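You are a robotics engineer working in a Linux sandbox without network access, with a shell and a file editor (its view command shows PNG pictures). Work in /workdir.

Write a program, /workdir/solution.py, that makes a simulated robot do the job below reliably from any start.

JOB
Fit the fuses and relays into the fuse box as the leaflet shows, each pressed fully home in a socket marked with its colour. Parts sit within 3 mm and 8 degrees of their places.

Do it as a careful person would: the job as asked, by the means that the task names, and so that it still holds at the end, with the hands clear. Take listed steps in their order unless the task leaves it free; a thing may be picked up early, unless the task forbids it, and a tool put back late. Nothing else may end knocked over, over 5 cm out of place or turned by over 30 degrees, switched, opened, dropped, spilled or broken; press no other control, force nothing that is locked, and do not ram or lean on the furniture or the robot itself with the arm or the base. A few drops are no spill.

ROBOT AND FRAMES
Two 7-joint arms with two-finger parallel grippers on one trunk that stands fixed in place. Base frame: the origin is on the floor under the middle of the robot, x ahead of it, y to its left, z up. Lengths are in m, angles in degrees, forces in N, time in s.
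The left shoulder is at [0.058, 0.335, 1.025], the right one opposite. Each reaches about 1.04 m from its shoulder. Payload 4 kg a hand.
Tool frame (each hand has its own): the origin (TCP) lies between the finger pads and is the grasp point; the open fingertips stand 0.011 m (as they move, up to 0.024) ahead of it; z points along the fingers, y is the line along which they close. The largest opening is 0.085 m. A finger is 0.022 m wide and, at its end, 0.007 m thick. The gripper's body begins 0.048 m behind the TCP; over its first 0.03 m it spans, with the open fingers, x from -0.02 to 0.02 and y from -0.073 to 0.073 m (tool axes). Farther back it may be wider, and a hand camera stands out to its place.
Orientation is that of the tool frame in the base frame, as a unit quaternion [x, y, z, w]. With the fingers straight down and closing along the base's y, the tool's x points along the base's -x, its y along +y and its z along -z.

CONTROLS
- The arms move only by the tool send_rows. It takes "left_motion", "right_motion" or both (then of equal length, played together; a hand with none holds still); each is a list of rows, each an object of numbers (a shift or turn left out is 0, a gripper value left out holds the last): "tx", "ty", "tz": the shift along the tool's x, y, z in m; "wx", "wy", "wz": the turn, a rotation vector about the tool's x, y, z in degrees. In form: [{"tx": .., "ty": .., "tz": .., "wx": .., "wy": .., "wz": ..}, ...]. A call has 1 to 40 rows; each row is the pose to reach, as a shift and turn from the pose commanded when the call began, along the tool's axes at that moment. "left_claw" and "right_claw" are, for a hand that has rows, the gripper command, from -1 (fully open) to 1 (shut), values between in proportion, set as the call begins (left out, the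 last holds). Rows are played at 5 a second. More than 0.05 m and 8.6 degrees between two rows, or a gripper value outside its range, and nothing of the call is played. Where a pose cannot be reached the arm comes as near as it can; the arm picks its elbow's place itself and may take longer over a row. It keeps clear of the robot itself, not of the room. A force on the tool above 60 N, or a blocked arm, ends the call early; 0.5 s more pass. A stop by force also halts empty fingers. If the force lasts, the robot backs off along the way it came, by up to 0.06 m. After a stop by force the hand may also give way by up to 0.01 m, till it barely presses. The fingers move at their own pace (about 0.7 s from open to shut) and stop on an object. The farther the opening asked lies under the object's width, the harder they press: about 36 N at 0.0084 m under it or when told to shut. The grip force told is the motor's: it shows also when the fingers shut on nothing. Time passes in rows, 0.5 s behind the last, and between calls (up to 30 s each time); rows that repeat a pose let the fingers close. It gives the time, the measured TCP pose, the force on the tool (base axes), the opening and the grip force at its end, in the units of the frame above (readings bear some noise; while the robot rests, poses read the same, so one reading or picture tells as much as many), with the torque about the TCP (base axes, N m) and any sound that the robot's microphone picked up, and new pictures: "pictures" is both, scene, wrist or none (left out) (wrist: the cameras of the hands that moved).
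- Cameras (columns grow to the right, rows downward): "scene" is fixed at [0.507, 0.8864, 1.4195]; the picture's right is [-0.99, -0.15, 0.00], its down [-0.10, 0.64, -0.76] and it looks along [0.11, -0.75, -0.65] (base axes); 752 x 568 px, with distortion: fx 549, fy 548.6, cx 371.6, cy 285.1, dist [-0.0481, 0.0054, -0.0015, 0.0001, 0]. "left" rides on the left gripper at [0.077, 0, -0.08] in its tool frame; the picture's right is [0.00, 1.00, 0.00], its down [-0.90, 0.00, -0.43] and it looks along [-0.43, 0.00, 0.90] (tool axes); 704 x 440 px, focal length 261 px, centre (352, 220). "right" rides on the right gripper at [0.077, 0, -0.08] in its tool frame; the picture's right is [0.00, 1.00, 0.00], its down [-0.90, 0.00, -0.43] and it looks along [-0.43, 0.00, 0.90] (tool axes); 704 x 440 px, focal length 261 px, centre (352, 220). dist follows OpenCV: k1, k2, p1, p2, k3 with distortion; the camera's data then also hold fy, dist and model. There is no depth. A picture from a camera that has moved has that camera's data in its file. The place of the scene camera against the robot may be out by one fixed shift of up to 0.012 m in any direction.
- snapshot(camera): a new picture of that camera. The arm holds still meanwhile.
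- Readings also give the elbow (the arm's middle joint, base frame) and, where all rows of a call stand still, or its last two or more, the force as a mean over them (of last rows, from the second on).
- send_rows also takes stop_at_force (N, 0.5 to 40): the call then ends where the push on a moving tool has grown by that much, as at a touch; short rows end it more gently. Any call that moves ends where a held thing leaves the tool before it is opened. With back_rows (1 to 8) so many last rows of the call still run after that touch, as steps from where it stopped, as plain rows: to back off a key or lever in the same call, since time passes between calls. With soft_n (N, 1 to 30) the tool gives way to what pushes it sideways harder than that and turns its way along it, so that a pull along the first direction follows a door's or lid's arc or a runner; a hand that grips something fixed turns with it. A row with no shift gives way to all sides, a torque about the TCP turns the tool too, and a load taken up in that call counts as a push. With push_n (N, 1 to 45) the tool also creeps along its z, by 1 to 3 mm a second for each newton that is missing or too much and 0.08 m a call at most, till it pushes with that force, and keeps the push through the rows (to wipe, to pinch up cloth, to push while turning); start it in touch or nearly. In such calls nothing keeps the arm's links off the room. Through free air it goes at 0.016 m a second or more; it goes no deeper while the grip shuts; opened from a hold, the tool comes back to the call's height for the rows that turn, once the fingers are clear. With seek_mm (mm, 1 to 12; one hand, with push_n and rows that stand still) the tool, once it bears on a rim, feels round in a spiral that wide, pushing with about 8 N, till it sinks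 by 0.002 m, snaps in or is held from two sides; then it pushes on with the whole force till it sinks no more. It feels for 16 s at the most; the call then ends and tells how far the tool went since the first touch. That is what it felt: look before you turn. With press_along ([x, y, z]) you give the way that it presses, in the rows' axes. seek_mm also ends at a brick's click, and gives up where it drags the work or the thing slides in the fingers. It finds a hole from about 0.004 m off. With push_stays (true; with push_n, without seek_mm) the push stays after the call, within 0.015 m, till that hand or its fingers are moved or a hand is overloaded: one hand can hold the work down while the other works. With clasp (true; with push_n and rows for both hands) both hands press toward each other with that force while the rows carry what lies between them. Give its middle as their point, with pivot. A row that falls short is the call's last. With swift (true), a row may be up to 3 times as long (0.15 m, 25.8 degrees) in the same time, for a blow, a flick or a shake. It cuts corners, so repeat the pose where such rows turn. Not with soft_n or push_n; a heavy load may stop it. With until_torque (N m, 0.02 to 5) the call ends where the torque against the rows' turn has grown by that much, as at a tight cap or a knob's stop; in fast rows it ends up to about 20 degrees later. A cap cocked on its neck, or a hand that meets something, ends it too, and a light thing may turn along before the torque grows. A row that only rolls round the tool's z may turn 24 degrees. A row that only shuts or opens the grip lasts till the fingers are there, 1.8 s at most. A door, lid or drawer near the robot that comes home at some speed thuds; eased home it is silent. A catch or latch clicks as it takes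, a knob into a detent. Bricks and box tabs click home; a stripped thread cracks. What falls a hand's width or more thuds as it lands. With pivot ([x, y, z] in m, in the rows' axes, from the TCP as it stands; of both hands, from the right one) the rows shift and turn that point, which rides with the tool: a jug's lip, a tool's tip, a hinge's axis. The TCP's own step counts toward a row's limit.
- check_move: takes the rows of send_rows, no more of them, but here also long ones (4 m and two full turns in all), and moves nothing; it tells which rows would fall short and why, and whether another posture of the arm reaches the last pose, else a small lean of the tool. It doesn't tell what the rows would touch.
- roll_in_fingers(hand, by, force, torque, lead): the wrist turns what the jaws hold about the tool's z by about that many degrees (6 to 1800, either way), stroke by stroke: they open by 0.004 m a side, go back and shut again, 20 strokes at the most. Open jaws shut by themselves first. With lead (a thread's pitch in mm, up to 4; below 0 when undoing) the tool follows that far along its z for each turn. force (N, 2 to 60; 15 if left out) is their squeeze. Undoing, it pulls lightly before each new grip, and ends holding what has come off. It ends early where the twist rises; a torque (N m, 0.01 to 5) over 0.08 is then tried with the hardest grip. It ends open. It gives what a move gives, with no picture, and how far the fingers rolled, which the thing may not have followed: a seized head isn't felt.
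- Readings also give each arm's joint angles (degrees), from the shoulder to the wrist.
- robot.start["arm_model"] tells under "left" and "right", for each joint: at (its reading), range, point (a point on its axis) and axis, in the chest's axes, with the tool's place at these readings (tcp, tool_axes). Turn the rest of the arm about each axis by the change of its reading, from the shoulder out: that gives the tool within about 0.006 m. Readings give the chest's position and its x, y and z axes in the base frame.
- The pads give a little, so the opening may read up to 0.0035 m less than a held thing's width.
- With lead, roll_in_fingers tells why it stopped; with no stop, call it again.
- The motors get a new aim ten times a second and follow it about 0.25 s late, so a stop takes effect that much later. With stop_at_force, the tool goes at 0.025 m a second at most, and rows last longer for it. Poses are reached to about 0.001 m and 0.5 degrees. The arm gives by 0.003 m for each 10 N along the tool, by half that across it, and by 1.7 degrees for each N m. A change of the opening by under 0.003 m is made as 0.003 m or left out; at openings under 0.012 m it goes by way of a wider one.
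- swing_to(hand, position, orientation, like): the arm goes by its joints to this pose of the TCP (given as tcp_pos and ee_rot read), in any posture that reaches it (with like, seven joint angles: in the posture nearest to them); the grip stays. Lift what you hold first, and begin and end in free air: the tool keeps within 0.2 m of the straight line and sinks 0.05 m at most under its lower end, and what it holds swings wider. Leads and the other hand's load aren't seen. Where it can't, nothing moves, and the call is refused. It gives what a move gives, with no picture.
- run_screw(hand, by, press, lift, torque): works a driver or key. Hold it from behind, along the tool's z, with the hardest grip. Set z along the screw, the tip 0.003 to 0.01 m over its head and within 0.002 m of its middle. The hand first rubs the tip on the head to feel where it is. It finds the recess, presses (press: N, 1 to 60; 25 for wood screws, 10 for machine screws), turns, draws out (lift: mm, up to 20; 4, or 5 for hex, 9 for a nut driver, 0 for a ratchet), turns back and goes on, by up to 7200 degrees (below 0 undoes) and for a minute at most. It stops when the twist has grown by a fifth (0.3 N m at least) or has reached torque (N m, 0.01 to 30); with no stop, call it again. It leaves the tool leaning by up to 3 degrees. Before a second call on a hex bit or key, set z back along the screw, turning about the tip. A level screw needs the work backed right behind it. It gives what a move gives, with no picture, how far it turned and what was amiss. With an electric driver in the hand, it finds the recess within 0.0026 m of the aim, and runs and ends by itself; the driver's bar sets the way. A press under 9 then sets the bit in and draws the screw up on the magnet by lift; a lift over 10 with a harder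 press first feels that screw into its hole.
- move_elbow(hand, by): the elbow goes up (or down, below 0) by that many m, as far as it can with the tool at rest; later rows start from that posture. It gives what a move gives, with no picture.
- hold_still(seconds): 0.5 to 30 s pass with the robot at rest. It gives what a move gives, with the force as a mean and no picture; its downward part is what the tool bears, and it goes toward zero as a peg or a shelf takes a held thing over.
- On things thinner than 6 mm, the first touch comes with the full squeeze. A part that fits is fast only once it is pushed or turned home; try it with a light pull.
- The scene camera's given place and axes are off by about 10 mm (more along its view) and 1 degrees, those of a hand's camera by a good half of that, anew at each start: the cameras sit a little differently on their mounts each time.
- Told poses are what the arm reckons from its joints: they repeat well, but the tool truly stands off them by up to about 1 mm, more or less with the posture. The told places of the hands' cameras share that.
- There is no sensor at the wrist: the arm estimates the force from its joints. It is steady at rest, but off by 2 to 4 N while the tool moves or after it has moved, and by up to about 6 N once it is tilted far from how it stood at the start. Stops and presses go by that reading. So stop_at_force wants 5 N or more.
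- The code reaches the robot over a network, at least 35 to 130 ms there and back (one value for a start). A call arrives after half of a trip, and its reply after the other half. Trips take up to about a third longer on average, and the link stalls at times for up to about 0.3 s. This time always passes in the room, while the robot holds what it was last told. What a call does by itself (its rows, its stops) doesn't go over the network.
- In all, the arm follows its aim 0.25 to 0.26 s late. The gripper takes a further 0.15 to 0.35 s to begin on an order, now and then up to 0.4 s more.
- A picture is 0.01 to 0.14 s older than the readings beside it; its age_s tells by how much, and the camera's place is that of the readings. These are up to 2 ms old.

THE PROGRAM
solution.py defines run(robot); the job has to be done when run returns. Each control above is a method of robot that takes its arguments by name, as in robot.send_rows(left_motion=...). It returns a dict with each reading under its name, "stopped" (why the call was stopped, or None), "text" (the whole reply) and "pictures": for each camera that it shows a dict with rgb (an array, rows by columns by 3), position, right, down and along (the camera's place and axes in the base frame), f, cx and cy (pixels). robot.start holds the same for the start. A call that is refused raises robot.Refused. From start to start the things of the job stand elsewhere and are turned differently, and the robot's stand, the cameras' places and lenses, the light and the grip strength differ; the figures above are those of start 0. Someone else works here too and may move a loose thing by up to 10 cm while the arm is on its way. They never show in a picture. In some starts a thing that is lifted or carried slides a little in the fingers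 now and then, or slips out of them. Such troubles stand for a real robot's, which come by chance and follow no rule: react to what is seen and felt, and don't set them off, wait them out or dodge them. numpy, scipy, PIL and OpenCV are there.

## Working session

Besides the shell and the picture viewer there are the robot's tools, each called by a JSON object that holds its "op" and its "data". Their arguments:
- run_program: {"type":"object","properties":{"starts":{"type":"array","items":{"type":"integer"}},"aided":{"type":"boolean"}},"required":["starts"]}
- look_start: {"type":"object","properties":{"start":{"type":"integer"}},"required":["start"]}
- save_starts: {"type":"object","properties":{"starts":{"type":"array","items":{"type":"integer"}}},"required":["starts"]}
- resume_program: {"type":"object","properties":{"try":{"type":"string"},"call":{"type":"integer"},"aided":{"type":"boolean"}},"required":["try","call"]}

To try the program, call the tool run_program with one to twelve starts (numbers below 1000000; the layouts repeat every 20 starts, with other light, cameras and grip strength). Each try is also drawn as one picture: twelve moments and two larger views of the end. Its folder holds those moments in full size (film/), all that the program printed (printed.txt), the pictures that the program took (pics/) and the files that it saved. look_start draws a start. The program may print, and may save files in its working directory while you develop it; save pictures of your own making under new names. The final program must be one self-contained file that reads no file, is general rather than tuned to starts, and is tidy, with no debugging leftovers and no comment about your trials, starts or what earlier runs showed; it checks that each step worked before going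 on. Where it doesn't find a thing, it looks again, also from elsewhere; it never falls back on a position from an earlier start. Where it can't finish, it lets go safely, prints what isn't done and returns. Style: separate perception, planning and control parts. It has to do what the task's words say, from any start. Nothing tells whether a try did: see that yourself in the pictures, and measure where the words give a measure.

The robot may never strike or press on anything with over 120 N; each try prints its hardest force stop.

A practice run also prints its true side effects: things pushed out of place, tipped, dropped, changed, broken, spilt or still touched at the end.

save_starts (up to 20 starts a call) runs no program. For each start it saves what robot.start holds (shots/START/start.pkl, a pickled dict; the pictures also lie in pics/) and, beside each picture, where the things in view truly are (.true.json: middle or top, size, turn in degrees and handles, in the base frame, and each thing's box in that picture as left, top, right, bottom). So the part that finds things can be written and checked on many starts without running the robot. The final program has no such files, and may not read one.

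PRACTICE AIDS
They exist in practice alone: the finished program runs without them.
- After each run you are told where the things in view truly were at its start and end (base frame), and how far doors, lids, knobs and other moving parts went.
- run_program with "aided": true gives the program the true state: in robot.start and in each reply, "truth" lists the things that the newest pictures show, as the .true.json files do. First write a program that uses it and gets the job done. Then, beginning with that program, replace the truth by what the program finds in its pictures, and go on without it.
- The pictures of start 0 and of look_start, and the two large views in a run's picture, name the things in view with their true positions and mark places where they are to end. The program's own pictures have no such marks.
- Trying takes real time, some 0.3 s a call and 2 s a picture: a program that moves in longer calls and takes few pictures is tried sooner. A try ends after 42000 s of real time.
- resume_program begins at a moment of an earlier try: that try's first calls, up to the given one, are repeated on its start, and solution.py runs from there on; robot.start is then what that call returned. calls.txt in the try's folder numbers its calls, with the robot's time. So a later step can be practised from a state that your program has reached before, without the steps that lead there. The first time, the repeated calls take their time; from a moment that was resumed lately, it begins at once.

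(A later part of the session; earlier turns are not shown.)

```bash
cd /workdir && cat dev/src/d_kin.py dev/src/e_plan.py
```

```text
# ======================================================================================
# Planning: reach, clearance, grasps
# ======================================================================================

class Chain:
    """Kinematics of one arm, from the robot's own arm model. base is the robot's pose in the box frame."""

    SEEDS = np.radians([[0, 40, swivel, 75, 0, 55, roll] for swivel in (-25, 20) for roll in (-110, 0, 120)])

    def __init__(self, start, hand, base):
        self.base = base
        model = start["arm_model"][hand]
        chest = pose(np.array(start["chest axes"]).T, start["chest position"])
        self.zero = np.radians(model["at"])
        self.low, self.high = np.radians(model["range"]).T + np.radians([[7], [-7]])
        self.low[3] += np.radians(8)
        self.points = apply(chest, np.array(model["point"]))
        self.axes = unit(np.array(model["axis"]) @ chest[:3, :3].T)
        self.tool = chest @ pose(turn(turn_of(np.array(model["tool_axes"]).T)), model["tcp"])
        self.cross = np.cross(np.eye(3), self.axes[:, None])

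    def forward(self, joints):
        """Tool poses, joint places and joint axes for rows of joint angles."""
        count = len(joints)
        angles = (joints - self.zero)[..., None, None]
        steps = np.eye(3) + np.sin(angles) * self.cross + (1 - np.cos(angles)) * (self.cross @ self.cross)
        rot, shift = np.tile(self.base[:3, :3], (count, 1, 1)), self.base[:3, 3]
        points, axes = np.empty((count, 7, 3)), np.empty((count, 7, 3))
        for i in range(7):
            points[:, i], axes[:, i] = rot @ self.points[i] + shift, rot @ self.axes[i]
            rot = rot @ steps[:, i]
            shift = points[:, i] - rot @ self.points[i]
        return pose(rot, shift) @ self.tool, points, axes

    def jacobian(self, joints):
        tools, points, axes = self.forward(joints)
        return tools, np.concatenate([np.cross(axes, tools[:, None, :3, 3] - points), axes], 2).transpose(0, 2, 1)

    def leverage(self, joints):
        """How a small turn of each joint shifts and turns the tool along its own axes."""
        tools, jac = self.jacobian(joints[None])
        return np.kron(np.eye(2), tools[0, :3, :3].T) @ jac[0]

    def bend(self, joints):
        """Each joint's angle as a share of its range, from -1 to 1."""
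        return (2 * joints - self.low - self.high) / (self.high - self.low)

    def solve(self, goals, joints, rounds=30, easing=0.15):
        """Damped least squares from the given joints; returns the joints and what is left of the error."""
        scale = np.array([1, 1, 1, 0.3, 0.3, 0.3])
        for left in range(rounds, -1, -1):
            tools, jac = self.jacobian(joints)
            miss = scale * np.concatenate([goals[:, :3, 3] - tools[:, :3, 3],
                                           turn_of(goals[:, :3, :3] @ tools[:, :3, :3].transpose(0, 2, 1))], 1)
            size = np.linalg.norm(miss, axis=1)
            if not left:
                return joints, size
            jac, bend = jac * scale[:, None], self.bend(joints)
            free = (jac * np.clip(1 - bend ** 6, 0.02, 1)[:, None]).transpose(0, 2, 1)
            ease = -easing * (left > 4) * (bend ** 3 + 0.3 * bend * [0, 0, 1, 0, 1, 0, 0])
            miss = miss * np.minimum(1, 0.12 / (size + 1e-9))[:, None] - (jac @ ease[..., None])[..., 0]
            step = (free @ np.linalg.solve(jac @ free + 1e-4 * np.eye(6), miss[..., None]))[..., 0] + ease
            step *= np.minimum(1, 0.5 / (np.abs(step).max(1, keepdims=True) + 1e-9))
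            joints = np.clip(joints + step, self.low, self.high)

    def within_reach(self, goals):
        """A quick test: whether the wrist would stand neither too near to the shoulder nor too far from it."""
        wrists = apply(goals, apply(inverse(self.tool), self.points[5:6]))[:, 0]
        distance = np.linalg.norm(wrists - apply(self.base, self.points[1:2]), axis=1)
        return (distance > 0.25) & (distance < 0.725)

    def postures(self, goals):
        """The easiest posture for each goal and its cost, which is infinite out of reach."""
        seeds = len(self.SEEDS)
        joints, miss = self.solve(np.repeat(goals, seeds, 0), np.tile(self.SEEDS, (len(goals), 1)))
        cost = np.where(miss < MM, (self.bend(joints) ** 4).sum(1), np.inf).reshape(-1, seeds)
        best = cost.argmin(1)
        return joints.reshape(-1, seeds, 7)[np.arange(len(goals)), best], cost.min(1)

    def strains(self, goals):
        """How hard each goal is on the arm; infinite out of reach."""
        goals = goals.reshape(-1, 4, 4)
        costs, near = np.full(len(goals), np.inf), self.within_reach(goals)
        if near.any():
            costs[near] = self.postures(goals[near])[1]
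        return costs

    def follow(self, path, joints):
        """The postures along a path from the given one, and the largest miss on the way."""
        trail, worst = [], 0.0
        for goal in path:
            joints, miss = self.solve(goal[None], np.atleast_2d(joints), rounds=6, easing=0.1)
            trail.append(joints[0])
            worst = max(worst, miss[0])
        return np.array(trail), worst

    def spheres(self, joints):
        """Middles and radii of spheres that enclose the arm and its hand, for rows of joint angles."""
        tools, points, _ = self.forward(joints)
        share = np.linspace(0, 1, 6)[:, None]
        limbs = [points[:, None, a] * (1 - share) + points[:, None, b] * share for a, b in ((1, 3), (3, 5))]
        hand = MM * np.array([[0, 0, 5, 30], [0, 38, -15, 28], [0, -38, -15, 28], [0, 40, -60, 36], [0, -40, -60, 36],
                              [72, 0, -98, 30], [-30, 0, -100, 36], [0, 0, -110, 42], [50, 22, -150, 38],
                              [50, -22, -150, 38], [0, 0, -160, 45], [0, 0, -210, 50], [0, 0, -260, 55]])
        return np.concatenate(limbs + [apply(tools, hand[:, :3])], 1), np.r_[np.full(12, 0.06), hand[:, 3]]


def arms_apart(chain, joints, other_chain, other_joints):
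    """The gap between one arm in each of several postures and the other arm."""
    (mine, my_radii), (theirs, their_radii) = chain.spheres(joints), other_chain.spheres(other_joints[None])
    apart = np.linalg.norm(mine[:, :, None] - theirs[:, None], axis=-1) - my_radii[:, None] - their_radii
    return apart.min((1, 2))


def eased(count):
    """Shares of a way for count rows, with a slow end."""
    steps = np.r_[np.ones(max(count - 2, 0)), [0.7, 0.3][-min(count, 2):]]
    return np.cumsum(steps) / steps.sum()


def straight_path(start, goal, step=0.045, extra_roll=0.0, pivot=(0, 0, 0)):
    """Poses from start to goal. The pivot (tool frame) goes straight; the tool tips over and rolls on the way."""
    z0, z1 = start[:3, 2], goal[:3, 2]
    tip = unit(np.cross(z0, z1)) * np.arctan2(np.linalg.norm(np.cross(z0, z1)), z0 @ z1)
    roll = turn_of((turn(tip) @ start[:3, :3]).T @ goal[:3, :3])[2] + extra_roll
    begin, end = apply(np.array([start, goal]), np.array([pivot], float))[:, 0]
    angle = np.hypot(np.linalg.norm(tip), roll)
    rows = max((np.linalg.norm(end - begin) + angle * np.linalg.norm(pivot)) / step, np.degrees(angle) / 8.2)
    share = eased(int(np.ceil(rows)) + 1)[:, None]
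    rot = turn(share * tip) @ start[:3, :3] @ turn(share * roll * UP)
    return pose(rot, begin + share * (end - begin) - rot @ pivot)


def looking_at(target, axes, distance):
    """The tool pose with the given axes whose camera looks at target from that distance."""
    camera = axes @ CAMERA_IN_TOOL[:3, :3]
    return pose(axes, target - camera[..., 2] * distance - axes @ CAMERA_IN_TOOL[:3, 3])


@lru_cache(maxsize=64)
def hand_cloud(opening_mm):
    """A few points on the hand's surface, in the tool frame."""
    pads, links = finger_solids(opening_mm * MM)
    return np.vstack([skin(pads, 12 * MM), skin(links + HAND_BODY, 25 * MM)])


class Terrain:
    """A height map of the table, the tray, the box and the parts, in the box frame."""

    ORIGIN, SIZE = np.array([-0.35, -0.85]), (750, 1700)

    def __init__(self, heights=None):
        if heights is None:
            xs = self.ORIGIN[0] + MM * np.arange(self.SIZE[0], dtype=np.float32)
            leaflet = np.clip((xs - TRAY.high[0]) * 1.7, 0, 0.27)
            self.heights = np.repeat((TABLE_Z + leaflet)[:, None], self.SIZE[1], 1).astype(np.float32)
            self.add([TRAY, PLATE, HOUSING, *RIMS, *RAILS, *FITTINGS, *box_blocks(leaflet_sockets())])
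        else:
            self.heights = heights

    def cells(self, points):
        index = np.int32((points[..., :2] - self.ORIGIN) / MM + 0.5)
        return np.clip(index[..., 0], 0, self.SIZE[0] - 1), np.clip(index[..., 1], 0, self.SIZE[1] - 1)

    def add(self, blocks, frame=np.eye(4)):
        for block in blocks:
            corners = apply(frame, block.corners)
            outline = cv2.convexHull(np.stack(self.cells(corners)[::-1], 1))
            left, top, width, height = cv2.boundingRect(outline)
            mask = cv2.fillConvexPoly(np.zeros((height, width), np.uint8), outline - [left, top], 1) > 0
            patch = self.heights[top:top + height, left:left + width]
            patch[mask] = np.maximum(patch[mask], corners[:, 2].max())

    def with_parts(self, parts):
        terrain = Terrain(self.heights.copy())
        for part in parts:
            terrain.add([part.kind.body, part.kind.plug], part.frame)
        return terrain

    def widened(self, by):
        return Terrain(cv2.dilate(self.heights, np.ones((2 * round(by / MM) + 1,) * 2, np.uint8)))

    def under(self, points):
        return self.heights[self.cells(points)]

    def clearance(self, frames, cloud):
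        """How far the cloud, carried by each frame, could sink before it touches."""
        gaps = []
        for some in np.array_split(frames, len(frames) * len(cloud) // 200000 + 1):
            points = apply(some, cloud)
            gaps.append((points[..., 2] - self.under(points)).min(-1))
        return np.concatenate(gaps)


def arched(path, terrain, cloud, margin=0.025):
    """The path raised clear of the terrain, leaving its first pose and reaching its last one vertically."""
    need = np.maximum(margin - terrain.clearance(path, cloud), 0)
    order = np.arange(len(path))
    lift = np.maximum(need[None] - 0.012 * np.maximum(np.abs(order - order[:, None]) - 1, 0), 0).max(1)
    poses = [path[0]]
    for target in [*shifted(path, lift[:, None] * UP), path[-1]]:
        distance, angle = gap_between(poses[-1], target)
        if distance > 0.048:
            pieces = int(distance / 0.04) + 1
            way = (target - poses[-1])[:3, 3]
            poses += [shifted(poses[-1], way * k / pieces) for k in range(1, pieces)]
        if distance > 0.1 * MM or angle > 0.02:
            poses.append(target)
    return np.array(poses[1:] + [path[-1]])


def routes(chain, joints, start, goal, terrain, cloud):
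    """Ways from start to goal that the arm should be able to follow, the plainest first, with its postures."""
    middle = (start[:3, 3] + goal[:3, 3]) / 2
    detour = np.array([min(middle[0], -0.08), middle[1], max(middle[2], 0.14)])
    rolls = (0, 2 * np.pi, -2 * np.pi)
    ways = [straight_path(start, goal, extra_roll=roll) for roll in rolls]
    stops = [pose(tool_axes(heading, 20), detour) for heading in (0, 70, -70)]
    detours = [np.concatenate([straight_path(start, stop, extra_roll=a), straight_path(stop, goal, extra_roll=b)])
               for stop in stops for a in rolls for b in rolls]
    for way in sorted(ways, key=len)[:2] + sorted(detours, key=len)[:8]:
        path = arched(np.concatenate([start[None], way]), terrain, cloud)
        trail, miss = chain.follow(path, joints)
        if miss < 0.012:
            yield path, trail


@lru_cache(maxsize=16)
def grip_clouds(width, opening):
    """Points on the pads' corners, the pads, the links and the hand's body, as it shuts from opening to width."""
    (shut, links), (spread, wide_links) = finger_solids(width), finger_solids(opening)
    return (np.vstack([block.corners for block in shut + spread]), skin(shut[::2] + spread, 3 * MM),
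            skin(links + wide_links, 4 * MM), skin(HAND_BODY, 8 * MM))


class Room:
    """The space that the terrain leaves for a hand that opens by spread and may sink a little into the ground."""

    def __init__(self, terrain, margin, spread, sink):
        self.near, self.wide = terrain.widened(margin), terrain.widened(margin + 5 * MM)
        self.spread, self.sink = spread, sink

    def takes_pads(self, tools, width):
        fits = np.ones(len(tools), bool)
        for cloud in grip_clouds(width, width + self.spread)[:2]:
            fits[fits] = self.near.clearance(tools[fits], cloud) > -self.sink
        return fits

    def takes_hand(self, tools, width):
        links, body = grip_clouds(width, width + self.spread)[2:]
        return (self.near.clearance(tools, links) > 2 * MM) & (self.wide.clearance(tools, body) > 4 * MM)


class Grips:
    """The sound ways to hold a kind of part, as tool poses in the part's frame.

    With skew 0 the pads lie on the part's sides, as they must to push it home. With another skew
    they close at that angle and pinch whatever sticks out farthest. The merit grows with the share
    that they cover. The overhang is how far they stand out beyond the face on which the part would
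    be laid. Grips of one group come from the same direction.
    """

    def __init__(self, kind, skew):
        self.kind, self.skew, thickness = kind, skew, kind.half[2]
        first, closing, second = about(UP, skew).T
        surface = skin([kind.body, *kind.blades], thickness / 3.5)
        along = surface @ closing
        faces = surface[along > along.max() - 0.5 * MM], surface[along < along.min() + 0.5 * MM]
        self.width, middle = np.ptp(along), closing * (along.max() + along.min()) / 2
        enough = 0.75 if skew else 0.25 if kind is SMALL else 0.4
        steps = np.arange(-24 * MM, 24 * MM, max(0.9 * MM, thickness / 5))
        asides, depths = (grid.ravel() for grid in np.meshgrid(steps, steps))
        rows = []
        for angle, side in itertools.product(np.radians(range(30, 151, 10) if skew else range(0, 181, 6)), (1, -1)):
            ahead = np.cos(angle) * first + np.sin(angle) * second
            across = np.cross(side * closing, ahead)
            covers = [np.clip(np.minimum(11 * MM - np.abs(face @ across - asides[:, None]),
                                         depths[:, None] - face @ ahead) / (1.5 * MM), 0, 1) for face in faces]
            share = np.minimum(covers[0].mean(1), covers[1].mean(1)) / enough
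            lopsided = np.abs(covers[0] @ faces[0][:, 2]) / (covers[0].sum(1) + 1e-9) / thickness
            off_centre = np.abs(asides - np.mean([face.mean(0) for face in faces], 0) @ across) * bool(skew)
            keep = (share > 0.55) & (depths < (surface @ ahead).max() + 4 * MM)
            tips = middle + asides[keep, None] * across + depths[keep, None] * ahead
            tools = pose(np.column_stack([across, side * closing, ahead]), tips - fingertip_z(self.width) * ahead)
            merits = np.minimum(share, 0.8 + 0.2 * share) - 0.5 * lopsided - 30 * off_centre
            rows.append((tools, merits[keep], tips[:, 2] + 11 * MM * abs(across[2]) - thickness, [len(rows)] * len(tips)))
        self.tools, self.merits, self.overhangs, self.groups = (np.concatenate(each) for each in zip(*rows))
        self.for_pushing = self.tools[:, 0, 2] > np.cos(np.radians(50))
        self.for_laying = (self.tools[:, 2, 2] > 0.48) & (self.overhangs < 2.5 * MM)

    def at(self, frames, room, among):
        """Of the grips among, those whose pads have room on a part at one of the frames, with that frame and the tool pose."""
        among = np.flatnonzero(among)
        frame, grip = np.nonzero(frames[:, 2, :3] @ self.tools[among, :3, 2].T < -np.sin(np.radians(26)))
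        tools = frames[frame] @ self.tools[among[grip]]
        fits = np.flatnonzero(np.abs(tools[:, 2, 1]) < 0.6)
        fits = fits[room.takes_pads(tools[fits], self.width)]
        return among[grip[fits]], frame[fits], tools[fits]

    def best_at(self, frames, room, among):
        """For each frame and direction the best grip for which the whole hand has room, and its tool pose."""
        grip, frame, tools = self.at(frames, room, among)
        order = np.argsort(-self.merits[grip])
        best = order[np.unique(self.groups[grip][order] * len(frames) + frame[order], return_index=True)[1]]
        best = best[room.takes_hand(tools[best], self.width)]
        return grip[best], tools[best]


@lru_cache(maxsize=None)
def grips_of(kind, skew=0):
    return Grips(kind, skew)


@dataclass
class Plan:
    """Where the tool takes hold of a part and where it lets go. The fingers come with the given opening."""
    arm: "Arm"
    part: Part
    pick: np.ndarray
    put: np.ndarray
    grip: np.ndarray
    width: float
    opening: float
    merit: float

    @property
    def least_width(self):
        """Below this opening the fingers do not hold the part as planned; pinched askew, it may turn square."""
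        return (self.width if abs(self.grip[1, 1]) > 0.99 else 2 * self.part.kind.half[:2].min()) - 3.5 * MM


RELEASE = 5 * MM
STROKE = 25 * MM


def lean(tools):
    """How far tools point away from straight down, in degrees."""
    return np.degrees(np.arccos(np.clip(-tools[..., 2, 2], -1, 1)))


def ranked(plans):
    return sorted((plan for plan in plans if np.isfinite(plan.merit)), key=lambda plan: -plan.merit)


def seatings(socket, terrain, among):
    """The best of the grips among with which a part can be pushed home in the socket, and their tool poses."""
    grips = grips_of(socket.kind)
    room = Room(terrain, 2 * MM, RELEASE, -0.4 * MM)
    return grips.best_at(socket.seat @ socket.kind.symmetries, room, among & grips.for_pushing)


def plan_fits(part, socket, terrain, arms):
    """The ways to take the part from where it lies straight into the socket, the best first."""
    grips, room, plans = grips_of(part.kind), Room(terrain, 2 * MM, 8 * MM, 0.6 * MM), []
    for frame in part.frame @ part.kind.symmetries:
        free = grips.at(frame[None], room, grips.for_pushing)[0]
        grip, puts = seatings(socket, terrain, np.isin(np.arange(len(grips.tools)), free))
        fits = room.takes_hand(frame @ grips.tools[grip], grips.width)
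        grip, picks, puts = grip[fits], frame @ grips.tools[grip[fits]], puts[fits]
        for arm in arms:
            strain = arm.chain.strains(picks) + arm.chain.strains(puts)
            merits = grips.merits[grip] - 0.3 * strain - 0.008 * np.abs(lean(puts) - 30)
            plans += [Plan(arm, part, *poses, grips.width, grips.width + room.spread, merit)
                      for *poses, merit in zip(picks, puts, grips.tools[grip], merits)]
    return ranked(plans)


def free_spots(kind, terrain):
    """Poses of a part lying flat on open, level ground."""
    places = np.array(list(itertools.product(np.arange(-0.125, 0.15, 0.015), np.arange(-0.5, 0.501, 0.02), [0.0])))
    places[:, 2] = ground_z(places)
    around = terrain.widened(kind.half[1] + 0.018).under(places)
    places = places[(around < places[:, 2] + MM) & (places[:, 2] < 0)] + kind.half[2] * UP
    return pose(about(UP, np.arange(0, 360, 30.0)) @ about([1, 0, 0], 180), places[:, None]).reshape(-1, 4, 4)


def handy_spots(part, socket, terrain, arms):
    """Free spots with their merits: high where an arm could take the part on to its socket."""
    grips, spots = grips_of(part.kind), free_spots(part.kind, terrain)
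    merits = -2 - 3 * np.linalg.norm(spots[:, :2, 3] - [-0.05, 0.2 * np.sign(socket.place[1] + 0.02)], axis=1)
    grip, puts = seatings(socket, terrain, grips.for_laying & (grips.overhangs < 0.5 * MM) & (grips.tools[:, 2, 0] < 0))
    coarse, cloud = terrain.widened(0.014), hand_cloud(round(grips.width / MM) + 8)
    for arm in arms:
        strain = arm.chain.strains(puts) + 0.02 * np.abs(lean(puts) - 32)
        if np.isfinite(strain).any():
            picks = spots @ grips.tools[grip[strain.argmin()]]
            some = np.flatnonzero(arm.chain.within_reach(picks))
            some = some[coarse.clearance(picks[some], cloud[cloud[:, 2] < -0.01]) > 6 * MM]
            some = some[::len(some) // 250 + 1]
            merits[some] = np.maximum(merits[some], -0.5 * (strain.min() + arm.chain.strains(picks[some])))
    off_tray, behind_box = spots[:, 2, 3] - part.kind.half[2] < FLOOR_Z - MM, BEHIND_BOX.holds(spots[:, :3, 3])
    return spots, merits - 0.5 * off_tray - 9 * behind_box - 1.5 * np.linalg.norm(spots[:, :3, 3] - part.place, axis=1)


def best_laying(arm, tools, merits, width, room):
    """Of the tool poses at the spots, the best for which there is room and reach, with its merit."""
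    some = np.flatnonzero(arm.chain.within_reach(tools))
    some = some[np.argsort(-merits[some])[:40]]
    some = some[room.takes_pads(tools[some], width)]
    some = some[room.takes_hand(tools[some], width)][:12]
    worth = merits[some] - 0.3 * arm.chain.strains(tools[some])
    return (tools[some[worth.argmax()]], worth.max()) if len(some) else (None, -np.inf)


def plan_moves(part, socket, terrain, arms):
    """The ways to lay the part down again where it is easier to take, the best first."""
    spots, spot_merits = handy_spots(part, socket, terrain, arms)
    spot_room = Room(terrain, 4 * MM, 8 * MM, 0.0)
    roomy, tight = Room(terrain, 2 * MM, 8 * MM, 0.6 * MM), Room(terrain, 1 * MM, 4 * MM, 0.6 * MM)
    for room, skews in itertools.product((roomy, tight), ([0], range(15, 180, 15))):
        takes = []
        for grips in (grips_of(part.kind, skew) for skew in skews):
            grip, picks = grips.best_at(part.frame @ part.kind.symmetries, room, grips.for_laying)
            for arm in arms:
                merits = grips.merits[grip] - 0.3 * arm.chain.strains(picks) - 0.003 * lean(picks)
                takes += [(merit, arm, grips, i, pick) for merit, i, pick in zip(merits, grip, picks) if np.isfinite(merit)]
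        takes, plans = sorted(takes, key=lambda take: -take[0]), []
        for merit, arm, grips, i, pick in takes[::len(takes) // 20 + 1]:
            tools = shifted(spots @ grips.tools[i], (max(grips.overhangs[i], 0) + 0.4 * MM) * UP)
            put, worth = best_laying(arm, tools, spot_merits, grips.width, spot_room)
            plans.append(Plan(arm, part, pick, put, grips.tools[i], grips.width, grips.width + room.spread, merit + worth))
        if ranked(plans):
            return ranked(plans)
    return []


def fingertip_at(places, axes):
    """Poses of a leaning tool whose shut fingers have their lowest edge at the places."""
    return pose(axes, places - axes @ [-11 * MM, 0, fingertip_z(0)])


def plan_drags(part, terrain, arms):
    """The ways to draw a part into the open with the slanted end of the shut fingers laid over its far edge."""
    body = apply(part.frame, skin([part.kind.body], MM))
    top, foot = body[body[:, 2] > body[:, 2].max() - MM], part.place + 0.8 * (body - part.place)
    slant, overlap, shares = 25.0, 2 * MM, np.linspace(0, 1, 6)
    rings = (about(UP, np.arange(0, 360, 15.0))[:, :, 0] * np.linspace(1.3, 2.5, 4)[:, None, None]).reshape(-1, 3)
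    rooms, plans = [Room(terrain, margin, 0.0, 0.0) for margin in (0.0, MM, 2 * MM)], []
    for heading, offset in itertools.product(range(0, 360, 15), np.linspace(-0.8, 0.8, 7) * part.kind.half[1]):
        way, aside, _ = about(UP, heading).T
        under = top[np.abs((top - part.place) @ aside - offset) < 6 * MM] - part.place
        path = shares[:, None] * STROKE * way
        if not len(under) or terrain.clearance(pose(place=path[1:]), foot).min() < -MM:
            continue
        edge = part.place + ((under @ way).min() - overlap) * way + offset * aside
        edge[2] = top[:, 2].max() - overlap * np.tan(np.radians(slant))
        tools = fingertip_at(edge + path, tool_axes(heading, slant))
        leeway = sum(room.takes_pads(tools[:3], 0.0).all() for room in rooms)
        if leeway and rooms[0].takes_hand(tools, 0.0).all():
            around = part.place + path[-1] + rings * part.kind.half[1]
            merit = 3 * np.mean(terrain.under(around) < body[:, 2].min() + MM) + 0.3 * leeway - 30 * abs(offset)
            plans.append((merit, tools[0], tools[-1]))
    plans = sorted(plans, key=lambda plan: -plan[0])[:30]
    return ranked(Plan(arm, part, pick, put, inverse(part.frame) @ pick, 0.0, 0.0, merit - 0.3 * strain)
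                  for arm in arms
                  for (merit, pick, put), strain in zip(plans, arm.chain.strains(np.array([plan[1] for plan in plans]))))


def plan_press(socket, arms):
    """The arm and tool pose that put the shut fingers' edge on the top of a part that is home."""
    top = np.array([*socket.place, socket.part_block.high[2]])
    tools = fingertip_at(top, np.array([tool_axes(heading, tilt) for heading in (0, 20, -20) for tilt in (10, 18, 26)]))
    costs = np.array([arm.chain.strains(tools) + 0.02 * lean(tools) for arm in arms])
    arm, tool = np.unravel_index(costs.argmin(), costs.shape)
    return arms[arm], tools[tool]


def watch_poses(watcher, holder, kind, frame, blocks, terrain):
    """Poses from which the watcher's camera sees the held part well and from another side than the holder's."""
    tool, points = holder.pose, apply(frame, skin([kind.body, kind.plug], kind.half[2]))
    target = apply(frame, np.array([[kind.half[0], 0, 0]]))[0]
    axes = np.array([tool_axes(heading, tilt) for heading in range(-120, 121, 15) for tilt in (45, 60, 75)])
    tools = np.concatenate([looking_at(target, axes, distance) for distance in (0.18, 0.21, 0.24)])
    tools = tools[terrain.widened(0.02).clearance(tools, hand_cloud(round(FULL_OPENING / MM))) > 0.015]
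    eyes = (tools @ CAMERA_IN_TOOL)[:, :3, 3]
    hand = finger_solids(holder.opening + MM)[0] + HAND_BODY + [Block.mm((-20, 20), (-60, 60), (-90, -18))]
    shown = np.array([np.mean(in_line_of_sight(eye, points, blocks)
                              & in_line_of_sight(local, apply(inverse(tool), points), hand))
                      for eye, local in zip(eyes, apply(inverse(tool), eyes))])
    sights, own = unit(target - eyes), unit(target - (tool @ CAMERA_IN_TOOL)[:3, 3])
    joints, strains = watcher.chain.postures(tools)
    merits = (2 * shown + np.linalg.norm(np.cross(sights, own), axis=1) + np.hypot(*sights[:, :2].T)
              - 0.3 * strains - 5 * np.linalg.norm(target - eyes, axis=1))
    stroke, _ = holder.chain.follow([raised(tool, -0.02), raised(tool, 0.04)], holder.joints)
    for posture in stroke:
        merits[arms_apart(watcher.chain, joints, holder.chain, posture) < 0.018] = -np.inf
    return [tools[i] for i in np.argsort(-merits) if np.isfinite(merits[i])]
```

```bash
cd /workdir && cat dev/src/f_arm.py
```

```text
# ======================================================================================
# Control: one arm
# ======================================================================================

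STIFFNESS = 1500.0
HOVER = 0.04


class Hitch(Exception):
    """A step did not go as planned; the job recovers and tries again."""


class Arm:
    """One arm with its hand and camera. Poses and forces are in the box frame; load is what it holds (tool frame)."""

    def __init__(self, robot, hand, base):
        self.robot, self.hand, self.side = robot, hand, HANDS[hand]
        self.chain = Chain(robot.start, hand, base)
        self.calibration, self.mask_margin = Calibration(base), 20
        self.other = None
        self.reading = robot.start
        self.load = NO_POINTS

    def read(self, name):
        return np.array(self.reading[f"{self.hand}_{name}"])

    @property
    def told(self):
        """The tool's pose in the robot's base frame."""
        return pose(Rotation.from_quat(self.read("ee_rot")).as_matrix(), self.read("tcp_pos"))

    @property
    def pose(self):
        return self.calibration.tool(self.told, self.chain.leverage(self.joints))

    @property
    def mount(self):
        return self.calibration.frames()[0]

    @property
    def joints(self):
        return np.radians(self.read("joint angles"))

    @property
    def opening(self):
        return float(self.read("opening"))

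    @property
    def force(self):
        return self.chain.base[:3, :3] @ self.read("wrist_force")

    @property
    def rest(self):
        return self.chain.base @ pose(tool_axes(-25 * self.side, 20), [0.42, 0.5 * self.side, 0.98])

    def rows(self, path, origin=None):
        """Rows toward the poses. Taken from the measured pose, they also make up for the arm's last miss."""
        steps = inverse(self.pose if origin is None else origin) @ np.array(path)
        values = np.hstack([steps[:, :3, 3], np.degrees(turn_of(steps[:, :3, :3]))])
        return {f"{self.hand}_motion": [dict(zip(("tx", "ty", "tz", "wx", "wy", "wz"), row)) for row in values.tolist()]}

    def call(self, control, **arguments):
        try:
            return getattr(self.robot, control)(**arguments)
        except self.robot.Refused as refusal:
            raise Hitch(f"the {self.hand} arm refused: {refusal}") from refusal

    def send(self, path, opening=None, origin=None, **options):
        """One call along the path; an opening of 0 grips. Tells why it was stopped, if it was."""
        if opening is not None:
            options[f"{self.hand}_claw"] = float(np.clip(1 - 2 * opening / FULL_OPENING, -1, 1))
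        self.reading = self.call("send_rows", **self.rows(path, origin), **options)
        return self.reading["stopped"]

    def glide(self, goal, step=0.015, **options):
        return self.send(straight_path(self.pose, goal, step), **options)

    def set_fingers(self, opening):
        """Opens or shuts the fingers and waits until they stand."""
        for _ in range(4):
            before = self.opening
            self.send([self.pose] * 3, opening)
            if abs(self.opening - (opening or before)) < MM or not opening and self.read("grasp_force") > 15:
                return

    def play(self, path, opening=None):
        """Follows a path through free air, in as many calls as it takes."""
        while len(path):
            turned = np.array([gap_between(self.pose, p)[1] for p in path[:40]])
            count = int(np.argmax(np.r_[turned, 180] > 165))
            stopped = self.send(path[:count], opening)
            if stopped or gap_between(self.pose, path[count - 1])[0] > 0.012:
                raise Hitch(f"the {self.hand} arm did not get where it was sent ({stopped or 'out of reach'})")
            path = path[count:]

    def reaches(self, path):
        """Asks the robot whether the arm can follow the path."""
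        some = np.array(path)[::-1][::len(path) // 40 + 1][::-1]
        try:
            return "fall short" not in self.call("check_move", **self.rows(some))["text"]
        except Hitch:
            return False

    def travel(self, goal, terrain, opening=None, then=(), make_room=True):
        """Goes to the goal over everything in the way, in a posture that also reaches the poses in then."""
        wide = terrain.widened(0.028)
        if not self.try_routes(goal, wide, opening, then, make_room):
            self.change_posture(goal, wide, make_room)
            if not self.try_routes(goal, wide, opening, then, make_room):
                raise Hitch(f"there is no way for the {self.hand} arm")

    def try_routes(self, goal, wide, opening=None, then=(), make_room=False):
        widths = {round(width / MM) for width in (self.opening, opening) if width is not None}
        cloud = np.vstack([self.load] + [hand_cloud(width) for width in widths])
        for path, trail in routes(self.chain, self.joints, self.pose, goal, wide, cloud):
            if not self.passes(trail) and not (make_room and self.other.retire(wide) and self.passes(trail)):
                continue
            if self.reaches([*path, *then]):
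                self.play(path, opening)
                return True
        return False

    def passes(self, trail):
        return arms_apart(self.chain, trail, self.other.chain, self.other.joints).min() > 0.012

    def retire(self, wide):
        """Makes room for the other arm. Tells whether it moved."""
        return gap_between(self.pose, self.rest)[0] > 0.02 and self.try_routes(self.rest, wide)

    def change_posture(self, goal, wide, make_room):
        """Swings, high over the front of the tray, into the posture that suits the goal."""
        joints, cost = self.chain.postures(goal[None])
        if not np.isfinite(cost[0]) or not make_room:
            raise Hitch(f"the {self.hand} arm does not reach there")
        self.other.retire(wide)
        near, high = (pose(end[:3, :3], [min(end[0, 3], -0.08), end[1, 3], 0.2]) for end in (self.pose, goal))
        if not self.try_routes(near, wide):
            self.glide(raised(self.pose, max(0.2 - self.pose[2, 3], 0)), 0.04)
        like, _ = self.chain.follow(straight_path(goal, high), joints)
        told = inverse(self.chain.base) @ self.chain.forward(like[-1:])[0][0]
        dbg("swing", hand=self.hand, goal=goal)
        self.reading = self.call("swing_to", hand=self.hand, position=told[:3, 3].tolist(),
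                                 orientation=Rotation.from_matrix(told[:3, :3]).as_quat().tolist(),
                                 like=np.degrees(like[-1]).tolist())

    def sight(self, edges):
        return Sight(self.told, self.chain.leverage(self.joints), edges)

    def learn(self, sights, opening=None):
        self.calibration.learn(sights, opening)
        self.chain.base = self.calibration.frames()[1]
        dbg("learn", hand=self.hand, state=self.calibration.state, guessed=self.calibration.guessed_base)

    def move_box(self, box):
        """Takes the box's newly found pose as the box frame."""
        self.calibration.guessed_base = inverse(box) @ self.calibration.guessed_base
        self.calibration.allow_for_creep(3 * MM)
        self.chain.base = self.calibration.frames()[1]
        dbg("learn", hand=self.hand, state=self.calibration.state, guessed=self.calibration.guessed_base)

    def can_reach(self, goal):
        return bool(np.isfinite(self.chain.strains(goal)).all())

    def look(self):
        """A view from the hand's camera, with both hands and the other arm masked out."""
        view = View(self.call("snapshot", camera=self.hand)["pictures"][self.hand], self.pose @ self.mount)
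        pads, links = finger_solids(self.opening)
        view.hide(pads, self.pose, self.mask_margin)
        view.hide(links + HAND_BODY[:1], self.pose, self.mask_margin + 4)
        view.hide(sum(finger_solids(self.other.opening), HAND_BODY), self.other.pose, self.mask_margin + 3)
        middles, radii = self.other.chain.spheres(self.other.joints[None])
        limbs = np.linalg.norm(middles[0] - self.other.pose[:3, 3], axis=1) > 0.2
        view.hide_spheres(middles[0, limbs], radii[limbs])
        return view


class Push:
    """Presses an arm's tool straight down against the arm's own springiness, and lets up again at the end.

    It keeps the tool's orientation and gives way sideways, so that the tray is not shoved.
    """

    def __init__(self, arm):
        self.arm, self.start, self.aim, self.idle = arm, arm.pose, arm.pose, arm.force
        self.snapped = False

    def __enter__(self):
        return self

    def __exit__(self, *_):
        if self.aim is not None:
            self.arm.send(straight_path(self.aim, self.arm.pose, 0.015), origin=self.aim)

    @property
    def force(self):
        return self.arm.force - self.idle

    @property
    def sunk(self):
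        return self.start[2, 3] - self.arm.pose[2, 3]

    def deeper(self, by):
        aside = 0.8 * self.force * [1, 1, 0] / STIFFNESS * (self.force[2] > 5)
        rot = self.start[:3, :3] @ self.arm.pose[:3, :3].T @ self.aim[:3, :3]
        origin, self.aim = self.aim, pose(rot, self.aim[:3, 3] + aside - by * UP)
        stopped = self.arm.send(straight_path(origin, self.aim, 3 * MM), origin=origin)
        self.snapped |= any(sound in str(self.arm.reading.get("heard")) for sound in ("snap", "click"))
        dbg("push", sunk=self.sunk, force=self.force, off=(self.arm.pose - self.start)[:3, 3] * 1e3,
            turn=gap_between(self.arm.pose, self.start)[1], snapped=self.snapped)
        if stopped:
            self.aim = None
            raise Hitch(f"the push was stopped ({stopped})")

    def home(self, depth):
        """Pushes harder and harder until the part snaps in, it cannot take more, or the tool has sunk by depth."""
        for _ in range(16):
            if self.snapped or self.force[2] > 47 or self.sunk > depth:
                break
            self.deeper(4 * MM)
        return self.snapped
```

```bash
cd /workdir && cat dev/src/g_job.py dev/debug.py dev/build.py dev/evs.py
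```

```text
# ======================================================================================
# Control: the job
# ======================================================================================

SURVEY_SPOTS = np.array([(0.09, 0.06), (-0.14, 0.04), (-0.14, 0.19), (0.06, 0.22), (0.06, 0.37), (-0.14, 0.35),
                         (-0.14, 0.51), (0.04, 0.51)])
AIM_GAP = 4 * MM
RIM_GAP = 1.5 * MM


class Job:
    """Holds what is known of the box and the loose parts, and works through the sockets."""

    def __init__(self, robot):
        first_guess = pose(place=[-0.68, 0.0, -0.78])
        self.arms = [Arm(robot, hand, first_guess) for hand in HANDS]
        self.arms[0].other, self.arms[1].other = self.arms[::-1]
        self.sockets = leaflet_sockets()
        self.parts = []
        self.in_hand = None
        self.failed_picks = []
        self.unsure_of = []
        self.surveys = 0
        self.hitched = False

    def terrain(self, without=None):
        terrain = Terrain().with_parts(part for part in self.parts if part is not without)
        terrain.add(self.standing)
        return terrain

    @property
    def standing(self):
        """What stands on the box and may hide its labels."""
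        return box_blocks(self.sockets)

    # ---- finding things

    def find_box(self, arm):
        """Looks along the table until the box is found, and takes its frame for both arms."""
        for y in (0.0, 0.25, -0.25, 0.1, -0.1):
            arm.travel(looking_at(np.array([-0.04, y, 0]), tool_axes(0, 25), 0.3), self.terrain(), FULL_OPENING)
            view = arm.look()
            box, score = search_box(view, np.arange(-0.05, 0.051, 0.0125), np.arange(-30, 31, 3))
            view.camera = inverse(box) @ view.camera
            found = fit_to_labels(view, self.standing, trust=0.01)
            dbg("find_box", box=box, score=score, found=found is not None)
            if found:
                for each in self.arms:
                    each.move_box(box)
                return
        raise Hitch("the fuse box was not found")

    def calibrate(self, arm):
        """Views the labels from several sides to learn where the arm's camera really sits."""
        sights = []
        for heading, tilt, distance in ((0, 25, 0.19), (20, 25, 0.17), (0, 42, 0.19), (-40, 8, 0.17), (-70, 25, 0.19),
                                        (-70, 52, 0.19)):
            goal = looking_at(np.array([-0.02, 0.0, 0]), tool_axes(heading * arm.side, tilt), distance)
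            if not arm.can_reach(goal):
                continue
            arm.travel(goal, self.terrain(), FULL_OPENING)
            view = arm.look()
            box, score = search_box(view, np.arange(-0.03, 0.031, 0.0075), (-2, 0, 2))
            view.camera = inverse(box) @ view.camera
            edges = fit_to_labels(view, self.standing, trust=0.01)
            dbg("calib", box=box, score=score, n_edges=edges and len(edges.points), hand=arm.hand)
            if edges:
                sights.append(arm.sight(edges))
        if len(sights) < 4:
            raise Hitch("the labels were not seen well enough")
        arm.learn(sights, arm.opening)
        arm.mask_margin = 3

    def survey(self, area=WORK_AREA):
        """Looks over the area from above, each time from other places, and renews the parts known there."""
        views, shift = [], 0.03 * about(UP, 137.5 * self.surveys)[:2, 0] * (self.surveys > 0)
        self.surveys += 1
        for arm in self.arms:
            for spot in SURVEY_SPOTS * [1, arm.side] + shift:
                goal = looking_at(np.array([*spot, FLOOR_Z]), tool_axes(0, 25), 0.235)
                if area.holds(np.array([*spot, 0.0]), 0.1) and arm.can_reach(goal):
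                    arm.travel(goal, self.terrain(), 0.004)
                    views.append(arm.look())
                    dbg("survey", hand=arm.hand, camera=views[-1].camera)
        tries = 45 if area is WORK_AREA else 20
        kept = [part for part in self.parts if not area.holds(part.place, -0.01)]
        finds = [find for find in find_parts(views, self.sockets, area, tries) if not any(map(find.overlaps, kept))]
        self.parts = name_parts(kept + finds, self.sockets)
        dbg("parts", parts=[(p.kind.name, p.frame, p.quality, p.paint, p.colour) for p in self.parts])

    def survey_near(self, place, reach=0.125):
        self.survey(Block(tuple(np.maximum(place - [reach, reach, 1], WORK_AREA.low)),
                          tuple(np.minimum(place + [reach, reach, 1], WORK_AREA.high))))

    # ---- taking, laying down and drawing out

    def approach(self, plan):
        """Hovers over the part and looks at it closely. Tells whether the plan, moved along with the part, still holds."""
        arm, part = plan.arm, plan.part
        arm.travel(raised(plan.pick, HOVER), self.terrain(), plan.opening if plan.width else 0.04, [plan.pick])
        view = arm.look()
        frame, share = relocate(part, view)
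        distance, angle = gap_between(frame, part.frame)
        dbg("hover", kind=part.kind.name, colour=part.colour, old=part.frame, frame=frame, share=share, moved=(distance * 1e3, angle),
            paint=paint(part.kind, frame, [view]))
        if share < 0.45:
            self.unsure_of.append(part.place)
            raise Hitch(f"the {part} is not where it was seen")
        plan.pick, part.frame = frame @ inverse(part.frame) @ plan.pick, frame
        return distance < 3 * MM and angle < 5

    def lower(self, plan):
        """Brings the fingers down round the part."""
        arm = plan.arm
        arm.glide(raised(plan.pick, HOVER / 2 + plan.part.kind.half[2]), opening=plan.opening)
        if abs(arm.opening - plan.opening) > 1.5 * MM:
            arm.set_fingers(plan.opening)
        arm.glide(plan.pick, 5 * MM, stop_at_force=10)
        dbg("lowered", off=(arm.pose - plan.pick)[:3, 3] * 1e3, force=arm.force)
        if gap_between(arm.pose, plan.pick)[0] > 2.5 * MM:
            raise Hitch(f"the fingers met something beside the {plan.part}")

    def take(self, plan):
        arm, part = plan.arm, plan.part
        self.failed_picks.append(plan.pick)
        self.unsure_of.append(part.place)
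        self.lower(plan)
        arm.set_fingers(0.0)
        dbg("shut", opening=arm.opening, width=plan.width)
        if not plan.least_width < arm.opening < plan.width + 2 * MM:
            arm.set_fingers(plan.opening)
            raise Hitch(f"the fingers did not shut on the {part} as planned")
        plan.grip = plan.grip @ pose(place=(inverse(plan.pick) @ arm.pose)[:3, 3] * [1, 0, 1])
        arm.load = apply(inverse(plan.grip), skin([part.kind.body, part.kind.plug], 8 * MM))
        self.in_hand = plan
        self.parts.remove(part)
        arm.glide(raised(arm.pose, HOVER))
        self.check_hold()
        self.failed_picks.pop()
        self.unsure_of.pop()

    def check_hold(self):
        if self.in_hand.arm.opening < self.in_hand.least_width:
            raise Hitch(f"the {self.in_hand.part} slipped out of the fingers")

    def let_go(self, spread):
        arm = self.in_hand.arm
        arm.set_fingers(arm.opening + spread)
        arm.load, self.in_hand = NO_POINTS, None
        arm.glide(raised(arm.pose, HOVER))

    def lay(self, put):
        """Sets the held part down with the tool at that pose."""
        plan = self.in_hand
        arm, part = plan.arm, plan.part
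        arm.travel(raised(put, HOVER), self.terrain(), then=[put])
        self.check_hold()
        arm.glide(raised(put, 0.012))
        arm.glide(put, 4 * MM, stop_at_force=6)
        dbg("laid", off=(arm.pose - put)[:3, 3] * 1e3, force=arm.force, opening=arm.opening)
        part.frame = levelled(part.kind, (arm.pose @ inverse(plan.grip))[None])[0]
        self.parts.append(part)
        self.let_go(plan.opening - plan.width)

    def drag(self, plan):
        arm, stroke = plan.arm, STROKE * unit((plan.put[:3, 2]) * [1, 1, 0])
        self.failed_picks.append(plan.pick)
        self.unsure_of.append(plan.part.place)
        self.lower(plan)
        pressed = raised(plan.pick, -2 * MM)
        arm.send([pressed, *straight_path(pressed, shifted(pressed, stroke), 3 * MM)], stop_at_force=20)
        dbg("dragged", off=(arm.pose - plan.pick)[:3, 3] * 1e3, force=arm.force)
        arm.glide(raised(arm.pose, HOVER))
        self.survey_near(self.unsure_of.pop(), 0.06)

    # ---- fitting

    def post_watcher(self, holder, kind, frame):
        watcher, terrain = holder.other, self.terrain()
        for goal in watch_poses(watcher, holder, kind, frame, self.standing, terrain)[:8]:
            if watcher.try_routes(goal, terrain.widened(0.028), FULL_OPENING):
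                return
        raise Hitch("the other hand's camera found no place to watch from")

    def box_view(self, arm):
        """A view placed by the box's labels, which also keeps the arm's calibration up to date."""
        view = arm.look()
        guess = view.camera
        edges = fit_to_labels(view, self.standing, (5, 3, 2, 1.5))
        dbg("box_view", hand=arm.hand, guess=guess, camera=view.camera, edges=edges and len(edges.points))
        if edges:
            arm.calibration.allow_for_creep(0.3 * MM)
            arm.learn([arm.sight(edges)])
            return view
        return None

    def aim(self, socket):
        """The tool pose at which the held part would be home, from where the cameras see it now."""
        plan = self.in_hand
        arm = plan.arm
        own, watching = self.box_view(arm), self.box_view(arm.other)
        views = [view for view in (own, watching) if view]
        if not views:
            raise Hitch("the box's labels were not seen")
        tool = own.camera @ inverse(arm.mount) if own else arm.pose
        frame, share = locate_held(socket.kind, tool @ inverse(plan.grip), tool, arm.opening, views)
        dbg("aim", kind=socket.kind.name, guess=tool @ inverse(plan.grip), frame=frame, share=share, tool=tool, told=arm.pose, hand=arm.hand, opening=arm.opening)
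        if share < 0.3:
            raise Hitch(f"the {plan.part} does not sit in the fingers as planned")
        plan.grip = inverse(frame) @ tool
        puts = socket.seat @ socket.kind.symmetries @ inverse(frame) @ arm.pose
        return min(puts, key=lambda put: gap_between(put, arm.pose)[1])

    def insert(self, arm, put, blades):
        """Feels the blades into the slot and pushes. Tells whether they are well in, and whether the part snapped home."""
        for _ in range(2):
            arm.glide(raised(put, blades + RIM_GAP))
        with Push(arm) as push:
            push.deeper(RIM_GAP + 5.5 * MM)
            if push.sunk > RIM_GAP + 1.1 * MM:
                push.home(RIM_GAP + blades + 3.5 * MM)
            return push.snapped or push.sunk > RIM_GAP + 0.65 * blades, push.snapped

    def fit(self, socket):
        plan = self.in_hand
        arm, kind, put = plan.arm, socket.kind, plan.put
        blades = kind.tip - kind.half[0]
        arm.travel(raised(put, blades + HOVER), self.terrain(), then=[put])
        self.check_hold()
        arm.glide(raised(put, blades + 2 * AIM_GAP))
        self.post_watcher(arm, kind, arm.pose @ inverse(plan.grip))
        for aside in (0.0, 1.4 * MM, -1.4 * MM, 0.0):
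            put = self.aim(socket)
            entered, snapped = self.insert(arm, shifted(put, [0, aside, 0]), blades)
            dbg("inserted", socket=str(socket), entered=entered, snapped=snapped, miss=(arm.pose - put)[:3, 3] * 1e3,
                lean=lean(put), opening=arm.opening)
            if entered:
                break
            arm.glide(raised(put, blades + AIM_GAP))
            self.check_hold()
        else:
            raise Hitch(f"the {plan.part} did not go into its socket")
        socket.filled = True
        self.let_go(RELEASE)
        if not snapped:
            self.press(socket)
        view = self.box_view(arm.other)
        dbg("seated", result=locate_seated(socket, [view]) if view else (0, 0))

    def press(self, socket):
        """Presses a part that stands in its socket home with the shut fingers."""
        arm, tool = plan_press(socket, self.arms)
        blades = socket.kind.tip - socket.kind.half[0]
        arm.travel(raised(tool, blades + 0.02), self.terrain(), 0.0, [tool])
        arm.glide(raised(tool, blades))
        with Push(arm) as push:
            push.home(blades + 3 * MM)
        dbg("pressed", socket=str(socket), snapped=push.snapped, miss=(arm.pose - tool)[:3, 3] * 1e3)
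        arm.glide(raised(arm.pose, HOVER))

    # ---- choosing and recovering

    def best(self, plans):
        """The best of the plans that does not repeat a pick that has failed."""
        def is_new(plan):
            return all(distance > 5 * MM or angle > 10 for distance, angle in
                       (gap_between(plan.pick, failed) for failed in self.failed_picks))
        return next(filter(is_new, ranked(plans)), None)

    def parts_for(self, socket):
        return [part for part in self.parts if part.kind is socket.kind and part.colour == socket.colour]

    def socket_for(self, part):
        return next(socket for socket in self.sockets if not socket.filled and part in self.parts_for(socket))

    def rearrange(self, parts):
        """Lays one of the parts down on a better spot, or draws it into the open. Tells whether there was a way."""
        plan = self.best(plan for part in parts
                         for plan in plan_moves(part, self.socket_for(part), self.terrain(part), self.arms))
        plan = plan or self.best(plan for part in parts for plan in plan_drags(part, self.terrain(part), self.arms))
        if plan:
            dbg("plan", what="move" if plan.width else "drag", part=str(plan.part), hand=plan.arm.hand, pick=plan.pick, put=plan.put, merit=plan.merit)
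        if plan and self.approach(plan):
            if plan.width:
                self.take(plan)
                self.lay(plan.put)
            else:
                self.drag(plan)
        return plan is not None

    def advance(self, socket):
        """Fits the socket's part, or does one thing toward that."""
        parts = self.parts_for(socket)
        if not parts:
            self.survey()
            return
        plan = self.best(plan for part in parts for plan in plan_fits(part, socket, self.terrain(part), self.arms))
        if plan:
            dbg("plan", what="fit", part=str(plan.part), hand=plan.arm.hand, pick=plan.pick, put=plan.put, merit=plan.merit)
            if self.approach(plan):
                self.take(plan)
                self.fit(socket)
        elif not self.rearrange(parts):
            near = [other for other in self.parts
                    if any(0 < np.linalg.norm(other.place - part.place) < 0.07 for part in parts)]
            if not self.rearrange(near):
                self.failed_picks.clear()
                self.unsure_of.append(parts[0].place)
                raise Hitch(f"there is no way to take the {parts[0]}")

    def put_hands_in_order(self):
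        """Lays down what is held and notes where a part may have fallen."""
        plan = self.in_hand
        for arm in self.arms:
            if arm.pose[2, 3] < 0.08:
                arm.glide(raised(arm.pose, HOVER))
        if plan and plan.arm.opening < plan.least_width:
            self.unsure_of.append(plan.arm.pose[:3, 3])
            plan.arm.load, self.in_hand = NO_POINTS, None
        elif plan:
            self.lay(raised(plan.pick, 1.5 * MM))
            self.unsure_of.append(plan.part.place)

    def persist(self, step, is_done, attempts):
        """Repeats a step until it is done, recovering from each hitch."""
        for _ in range(attempts):
            if is_done():
                break
            try:
                if self.hitched:
                    self.put_hands_in_order()
                    while self.unsure_of:
                        self.survey_near(self.unsure_of.pop())
                self.hitched = False
                step()
            except Hitch as hitch:
                print(f"trying again: {hitch}")
                dbg("hitch", why=str(hitch))
                self.hitched = True

    def do(self):
        self.find_box(self.arms[0])
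        for arm in self.arms:
            self.calibrate(arm)
        self.survey()

        def behind():
            return [part for part in self.parts if BEHIND_BOX.holds(part.place)]
        self.persist(lambda: self.rearrange(behind()), lambda: not behind(), 4 * len(behind()))
        for socket in self.sockets:
            self.persist(lambda: self.advance(socket), lambda: socket.filled, 10)
        self.put_hands_in_order()
        for arm in self.arms:
            arm.retire(self.terrain().widened(0.028))
        for socket in self.sockets:
            if not socket.filled:
                print(f"not done: {socket}")


def run(robot):
    Job(robot).do()


# ---- development wrapper
import pickle as _pk, time as _tm, traceback as _tb
_LOG = []
_N = [0]
import copy as _cp
_print = print
def print(*a):
    if not str(a[0]).startswith('trying'): _print(*a)
def dbg(tag, **kw):
    _LOG.append(dict(tag=tag, n=_N[0], **_cp.deepcopy(kw)))
    if tag == 'hitch' and sum(l.get('tag') == 'hitch' for l in _LOG) > _MAX: raise SystemExit
_MAX = 7
class _Spy:
    def __init__(s, robot):
        s._r = robot; s.start = robot.start; s.Refused = robot.Refused; s._keep('start', {}, robot.start)
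    def _keep(s, name, kw, r):
        c = {k: v for k, v in r.items() if k != 'pictures'}
        c['pictures'] = {k: {a: (b if a != 'rgb' else None) for a, b in p.items()} for k, p in r.get('pictures', {}).items()}
        _LOG.append(dict(call=name, n=_N[0], args=kw, reply=c, cpu=_tm.process_time(), wall=_tm.time()))
    def __getattr__(s, name):
        def f(**kw):
            _N[0] += 1
            r = getattr(s._r, name)(**kw); s._keep(name, kw, r); return r
        return f
_run = run
def run(robot):
    try: _run(_Spy(robot))
    except SystemExit: print('too many hitches')
    except Exception: print(_tb.format_exc()[-900:])
    finally:
        _pk.dump(_LOG, open('log.pkl', 'wb'))
        print('calls', _N[0], 'cpu %.0f' % _tm.process_time(), 'wall %.0f' % (_tm.time() - _LOG[0]['wall']), 'hitches', sum(l.get('tag') == 'hitch' for l in _LOG))
import sys,glob
files=sorted(glob.glob('/workdir/dev/src/*.py'))
src=''.join(open(f).read() for f in files)
open('/workdir/dev/sol.py','w').write(src)
for extra in sys.argv[1:]: src+=open('/workdir/dev/%s.py'%extra).read()
open('/workdir/solution.py','w').write(src)
print(len(src.splitlines()),'lines')
import sys,pickle,glob; sys.path.insert(0,'/workdir/dev')
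from load import *
def desc(t): return 'h%.0f t%.0f %s'%(np.degrees(np.arctan2(t[1,2],t[0,2])),lean(t),'up' if t[2,0]>0 else 'dn')
def v(x): return '('+' '.join('%.1f'%a for a in x)+')'
def events(name,a=0,b=1e9,tags=None):
    L=pickle.load(open(glob.glob('/workdir/runs/'+name)[0]+'/log.pkl','rb')); line=''
    for l in L:
        if not a<=l['n']<=b: continue
        t=l.get('tag'); s=None
        if 'call' in l:
            if l['reply'].get('stopped') and 'stop_at_force' not in l['args']: s='STOP@%d'%l['n']
            else: continue
        elif tags and t not in tags: continue
        elif t=='plan': s='\n%d %s %s %s %s[%s>%s]'%(l['n'],l['what'].upper(),l['part'],l['hand'][0],'(%.0f %.0f %.0f)'%tuple(l['pick'][:3,3]*1e3),desc(l['pick']),desc(l['put']))
        elif t=='hover': s='hov%.2f %.1fmm %.0fd'%(l['share'],*l['moved'])
        elif t in('lowered','laid','dragged'): s='%s z%.1f'%(t[:3],l['off'][2]) if t!='dragged' else 'drag'+v(l['off'])
        elif t=='shut': s='w%.1f/%.1f'%(l['opening']*1e3,l['width']*1e3)
        elif t=='box_view': s='%s%s'%(l['hand'][0],l['edges'])
        elif t=='aim':
            d=inverse(l['guess'])@l['frame']; s='aim@%d %.2f %s%s'%(l['n'],l['share'],v(d[:3,3]*1e3),v(np.degrees(turn_of(d[:3,:3]))))
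        elif t=='push': s='%.1f:%.0f%s'%(l['sunk']*1e3,l['force'][2],'*' if l['snapped'] else '')
        elif t=='inserted': s='%s miss%s'%('IN' if l['entered'] else 'BLOCKED',v(l['miss']))
        elif t=='pressed': s='PRESS%s%s'%('*' if l['snapped'] else '',v(l['miss']))
        elif t=='seated': s='seat %.1f %.2f'%(l['result'][0]*1e3,l['result'][1])
        elif t=='hitch': s='HITCH@%d '%l['n']+l['why'][:70]
        elif t=='swing': s='SWING'
        elif t=='parts': s='SURVEY@%d:%d'%(l['n'],len(l['parts']))
        elif t=='note': s=l['text']
        if s: line+=' '+s
    return line
if __name__=='__main__':
    print(events(sys.argv[1],int(sys.argv[2]) if len(sys.argv)>2 else 0,int(sys.argv[3]) if len(sys.argv)>3 else 1e9,sys.argv[4].split(',') if len(sys.argv)>4 else None))
```

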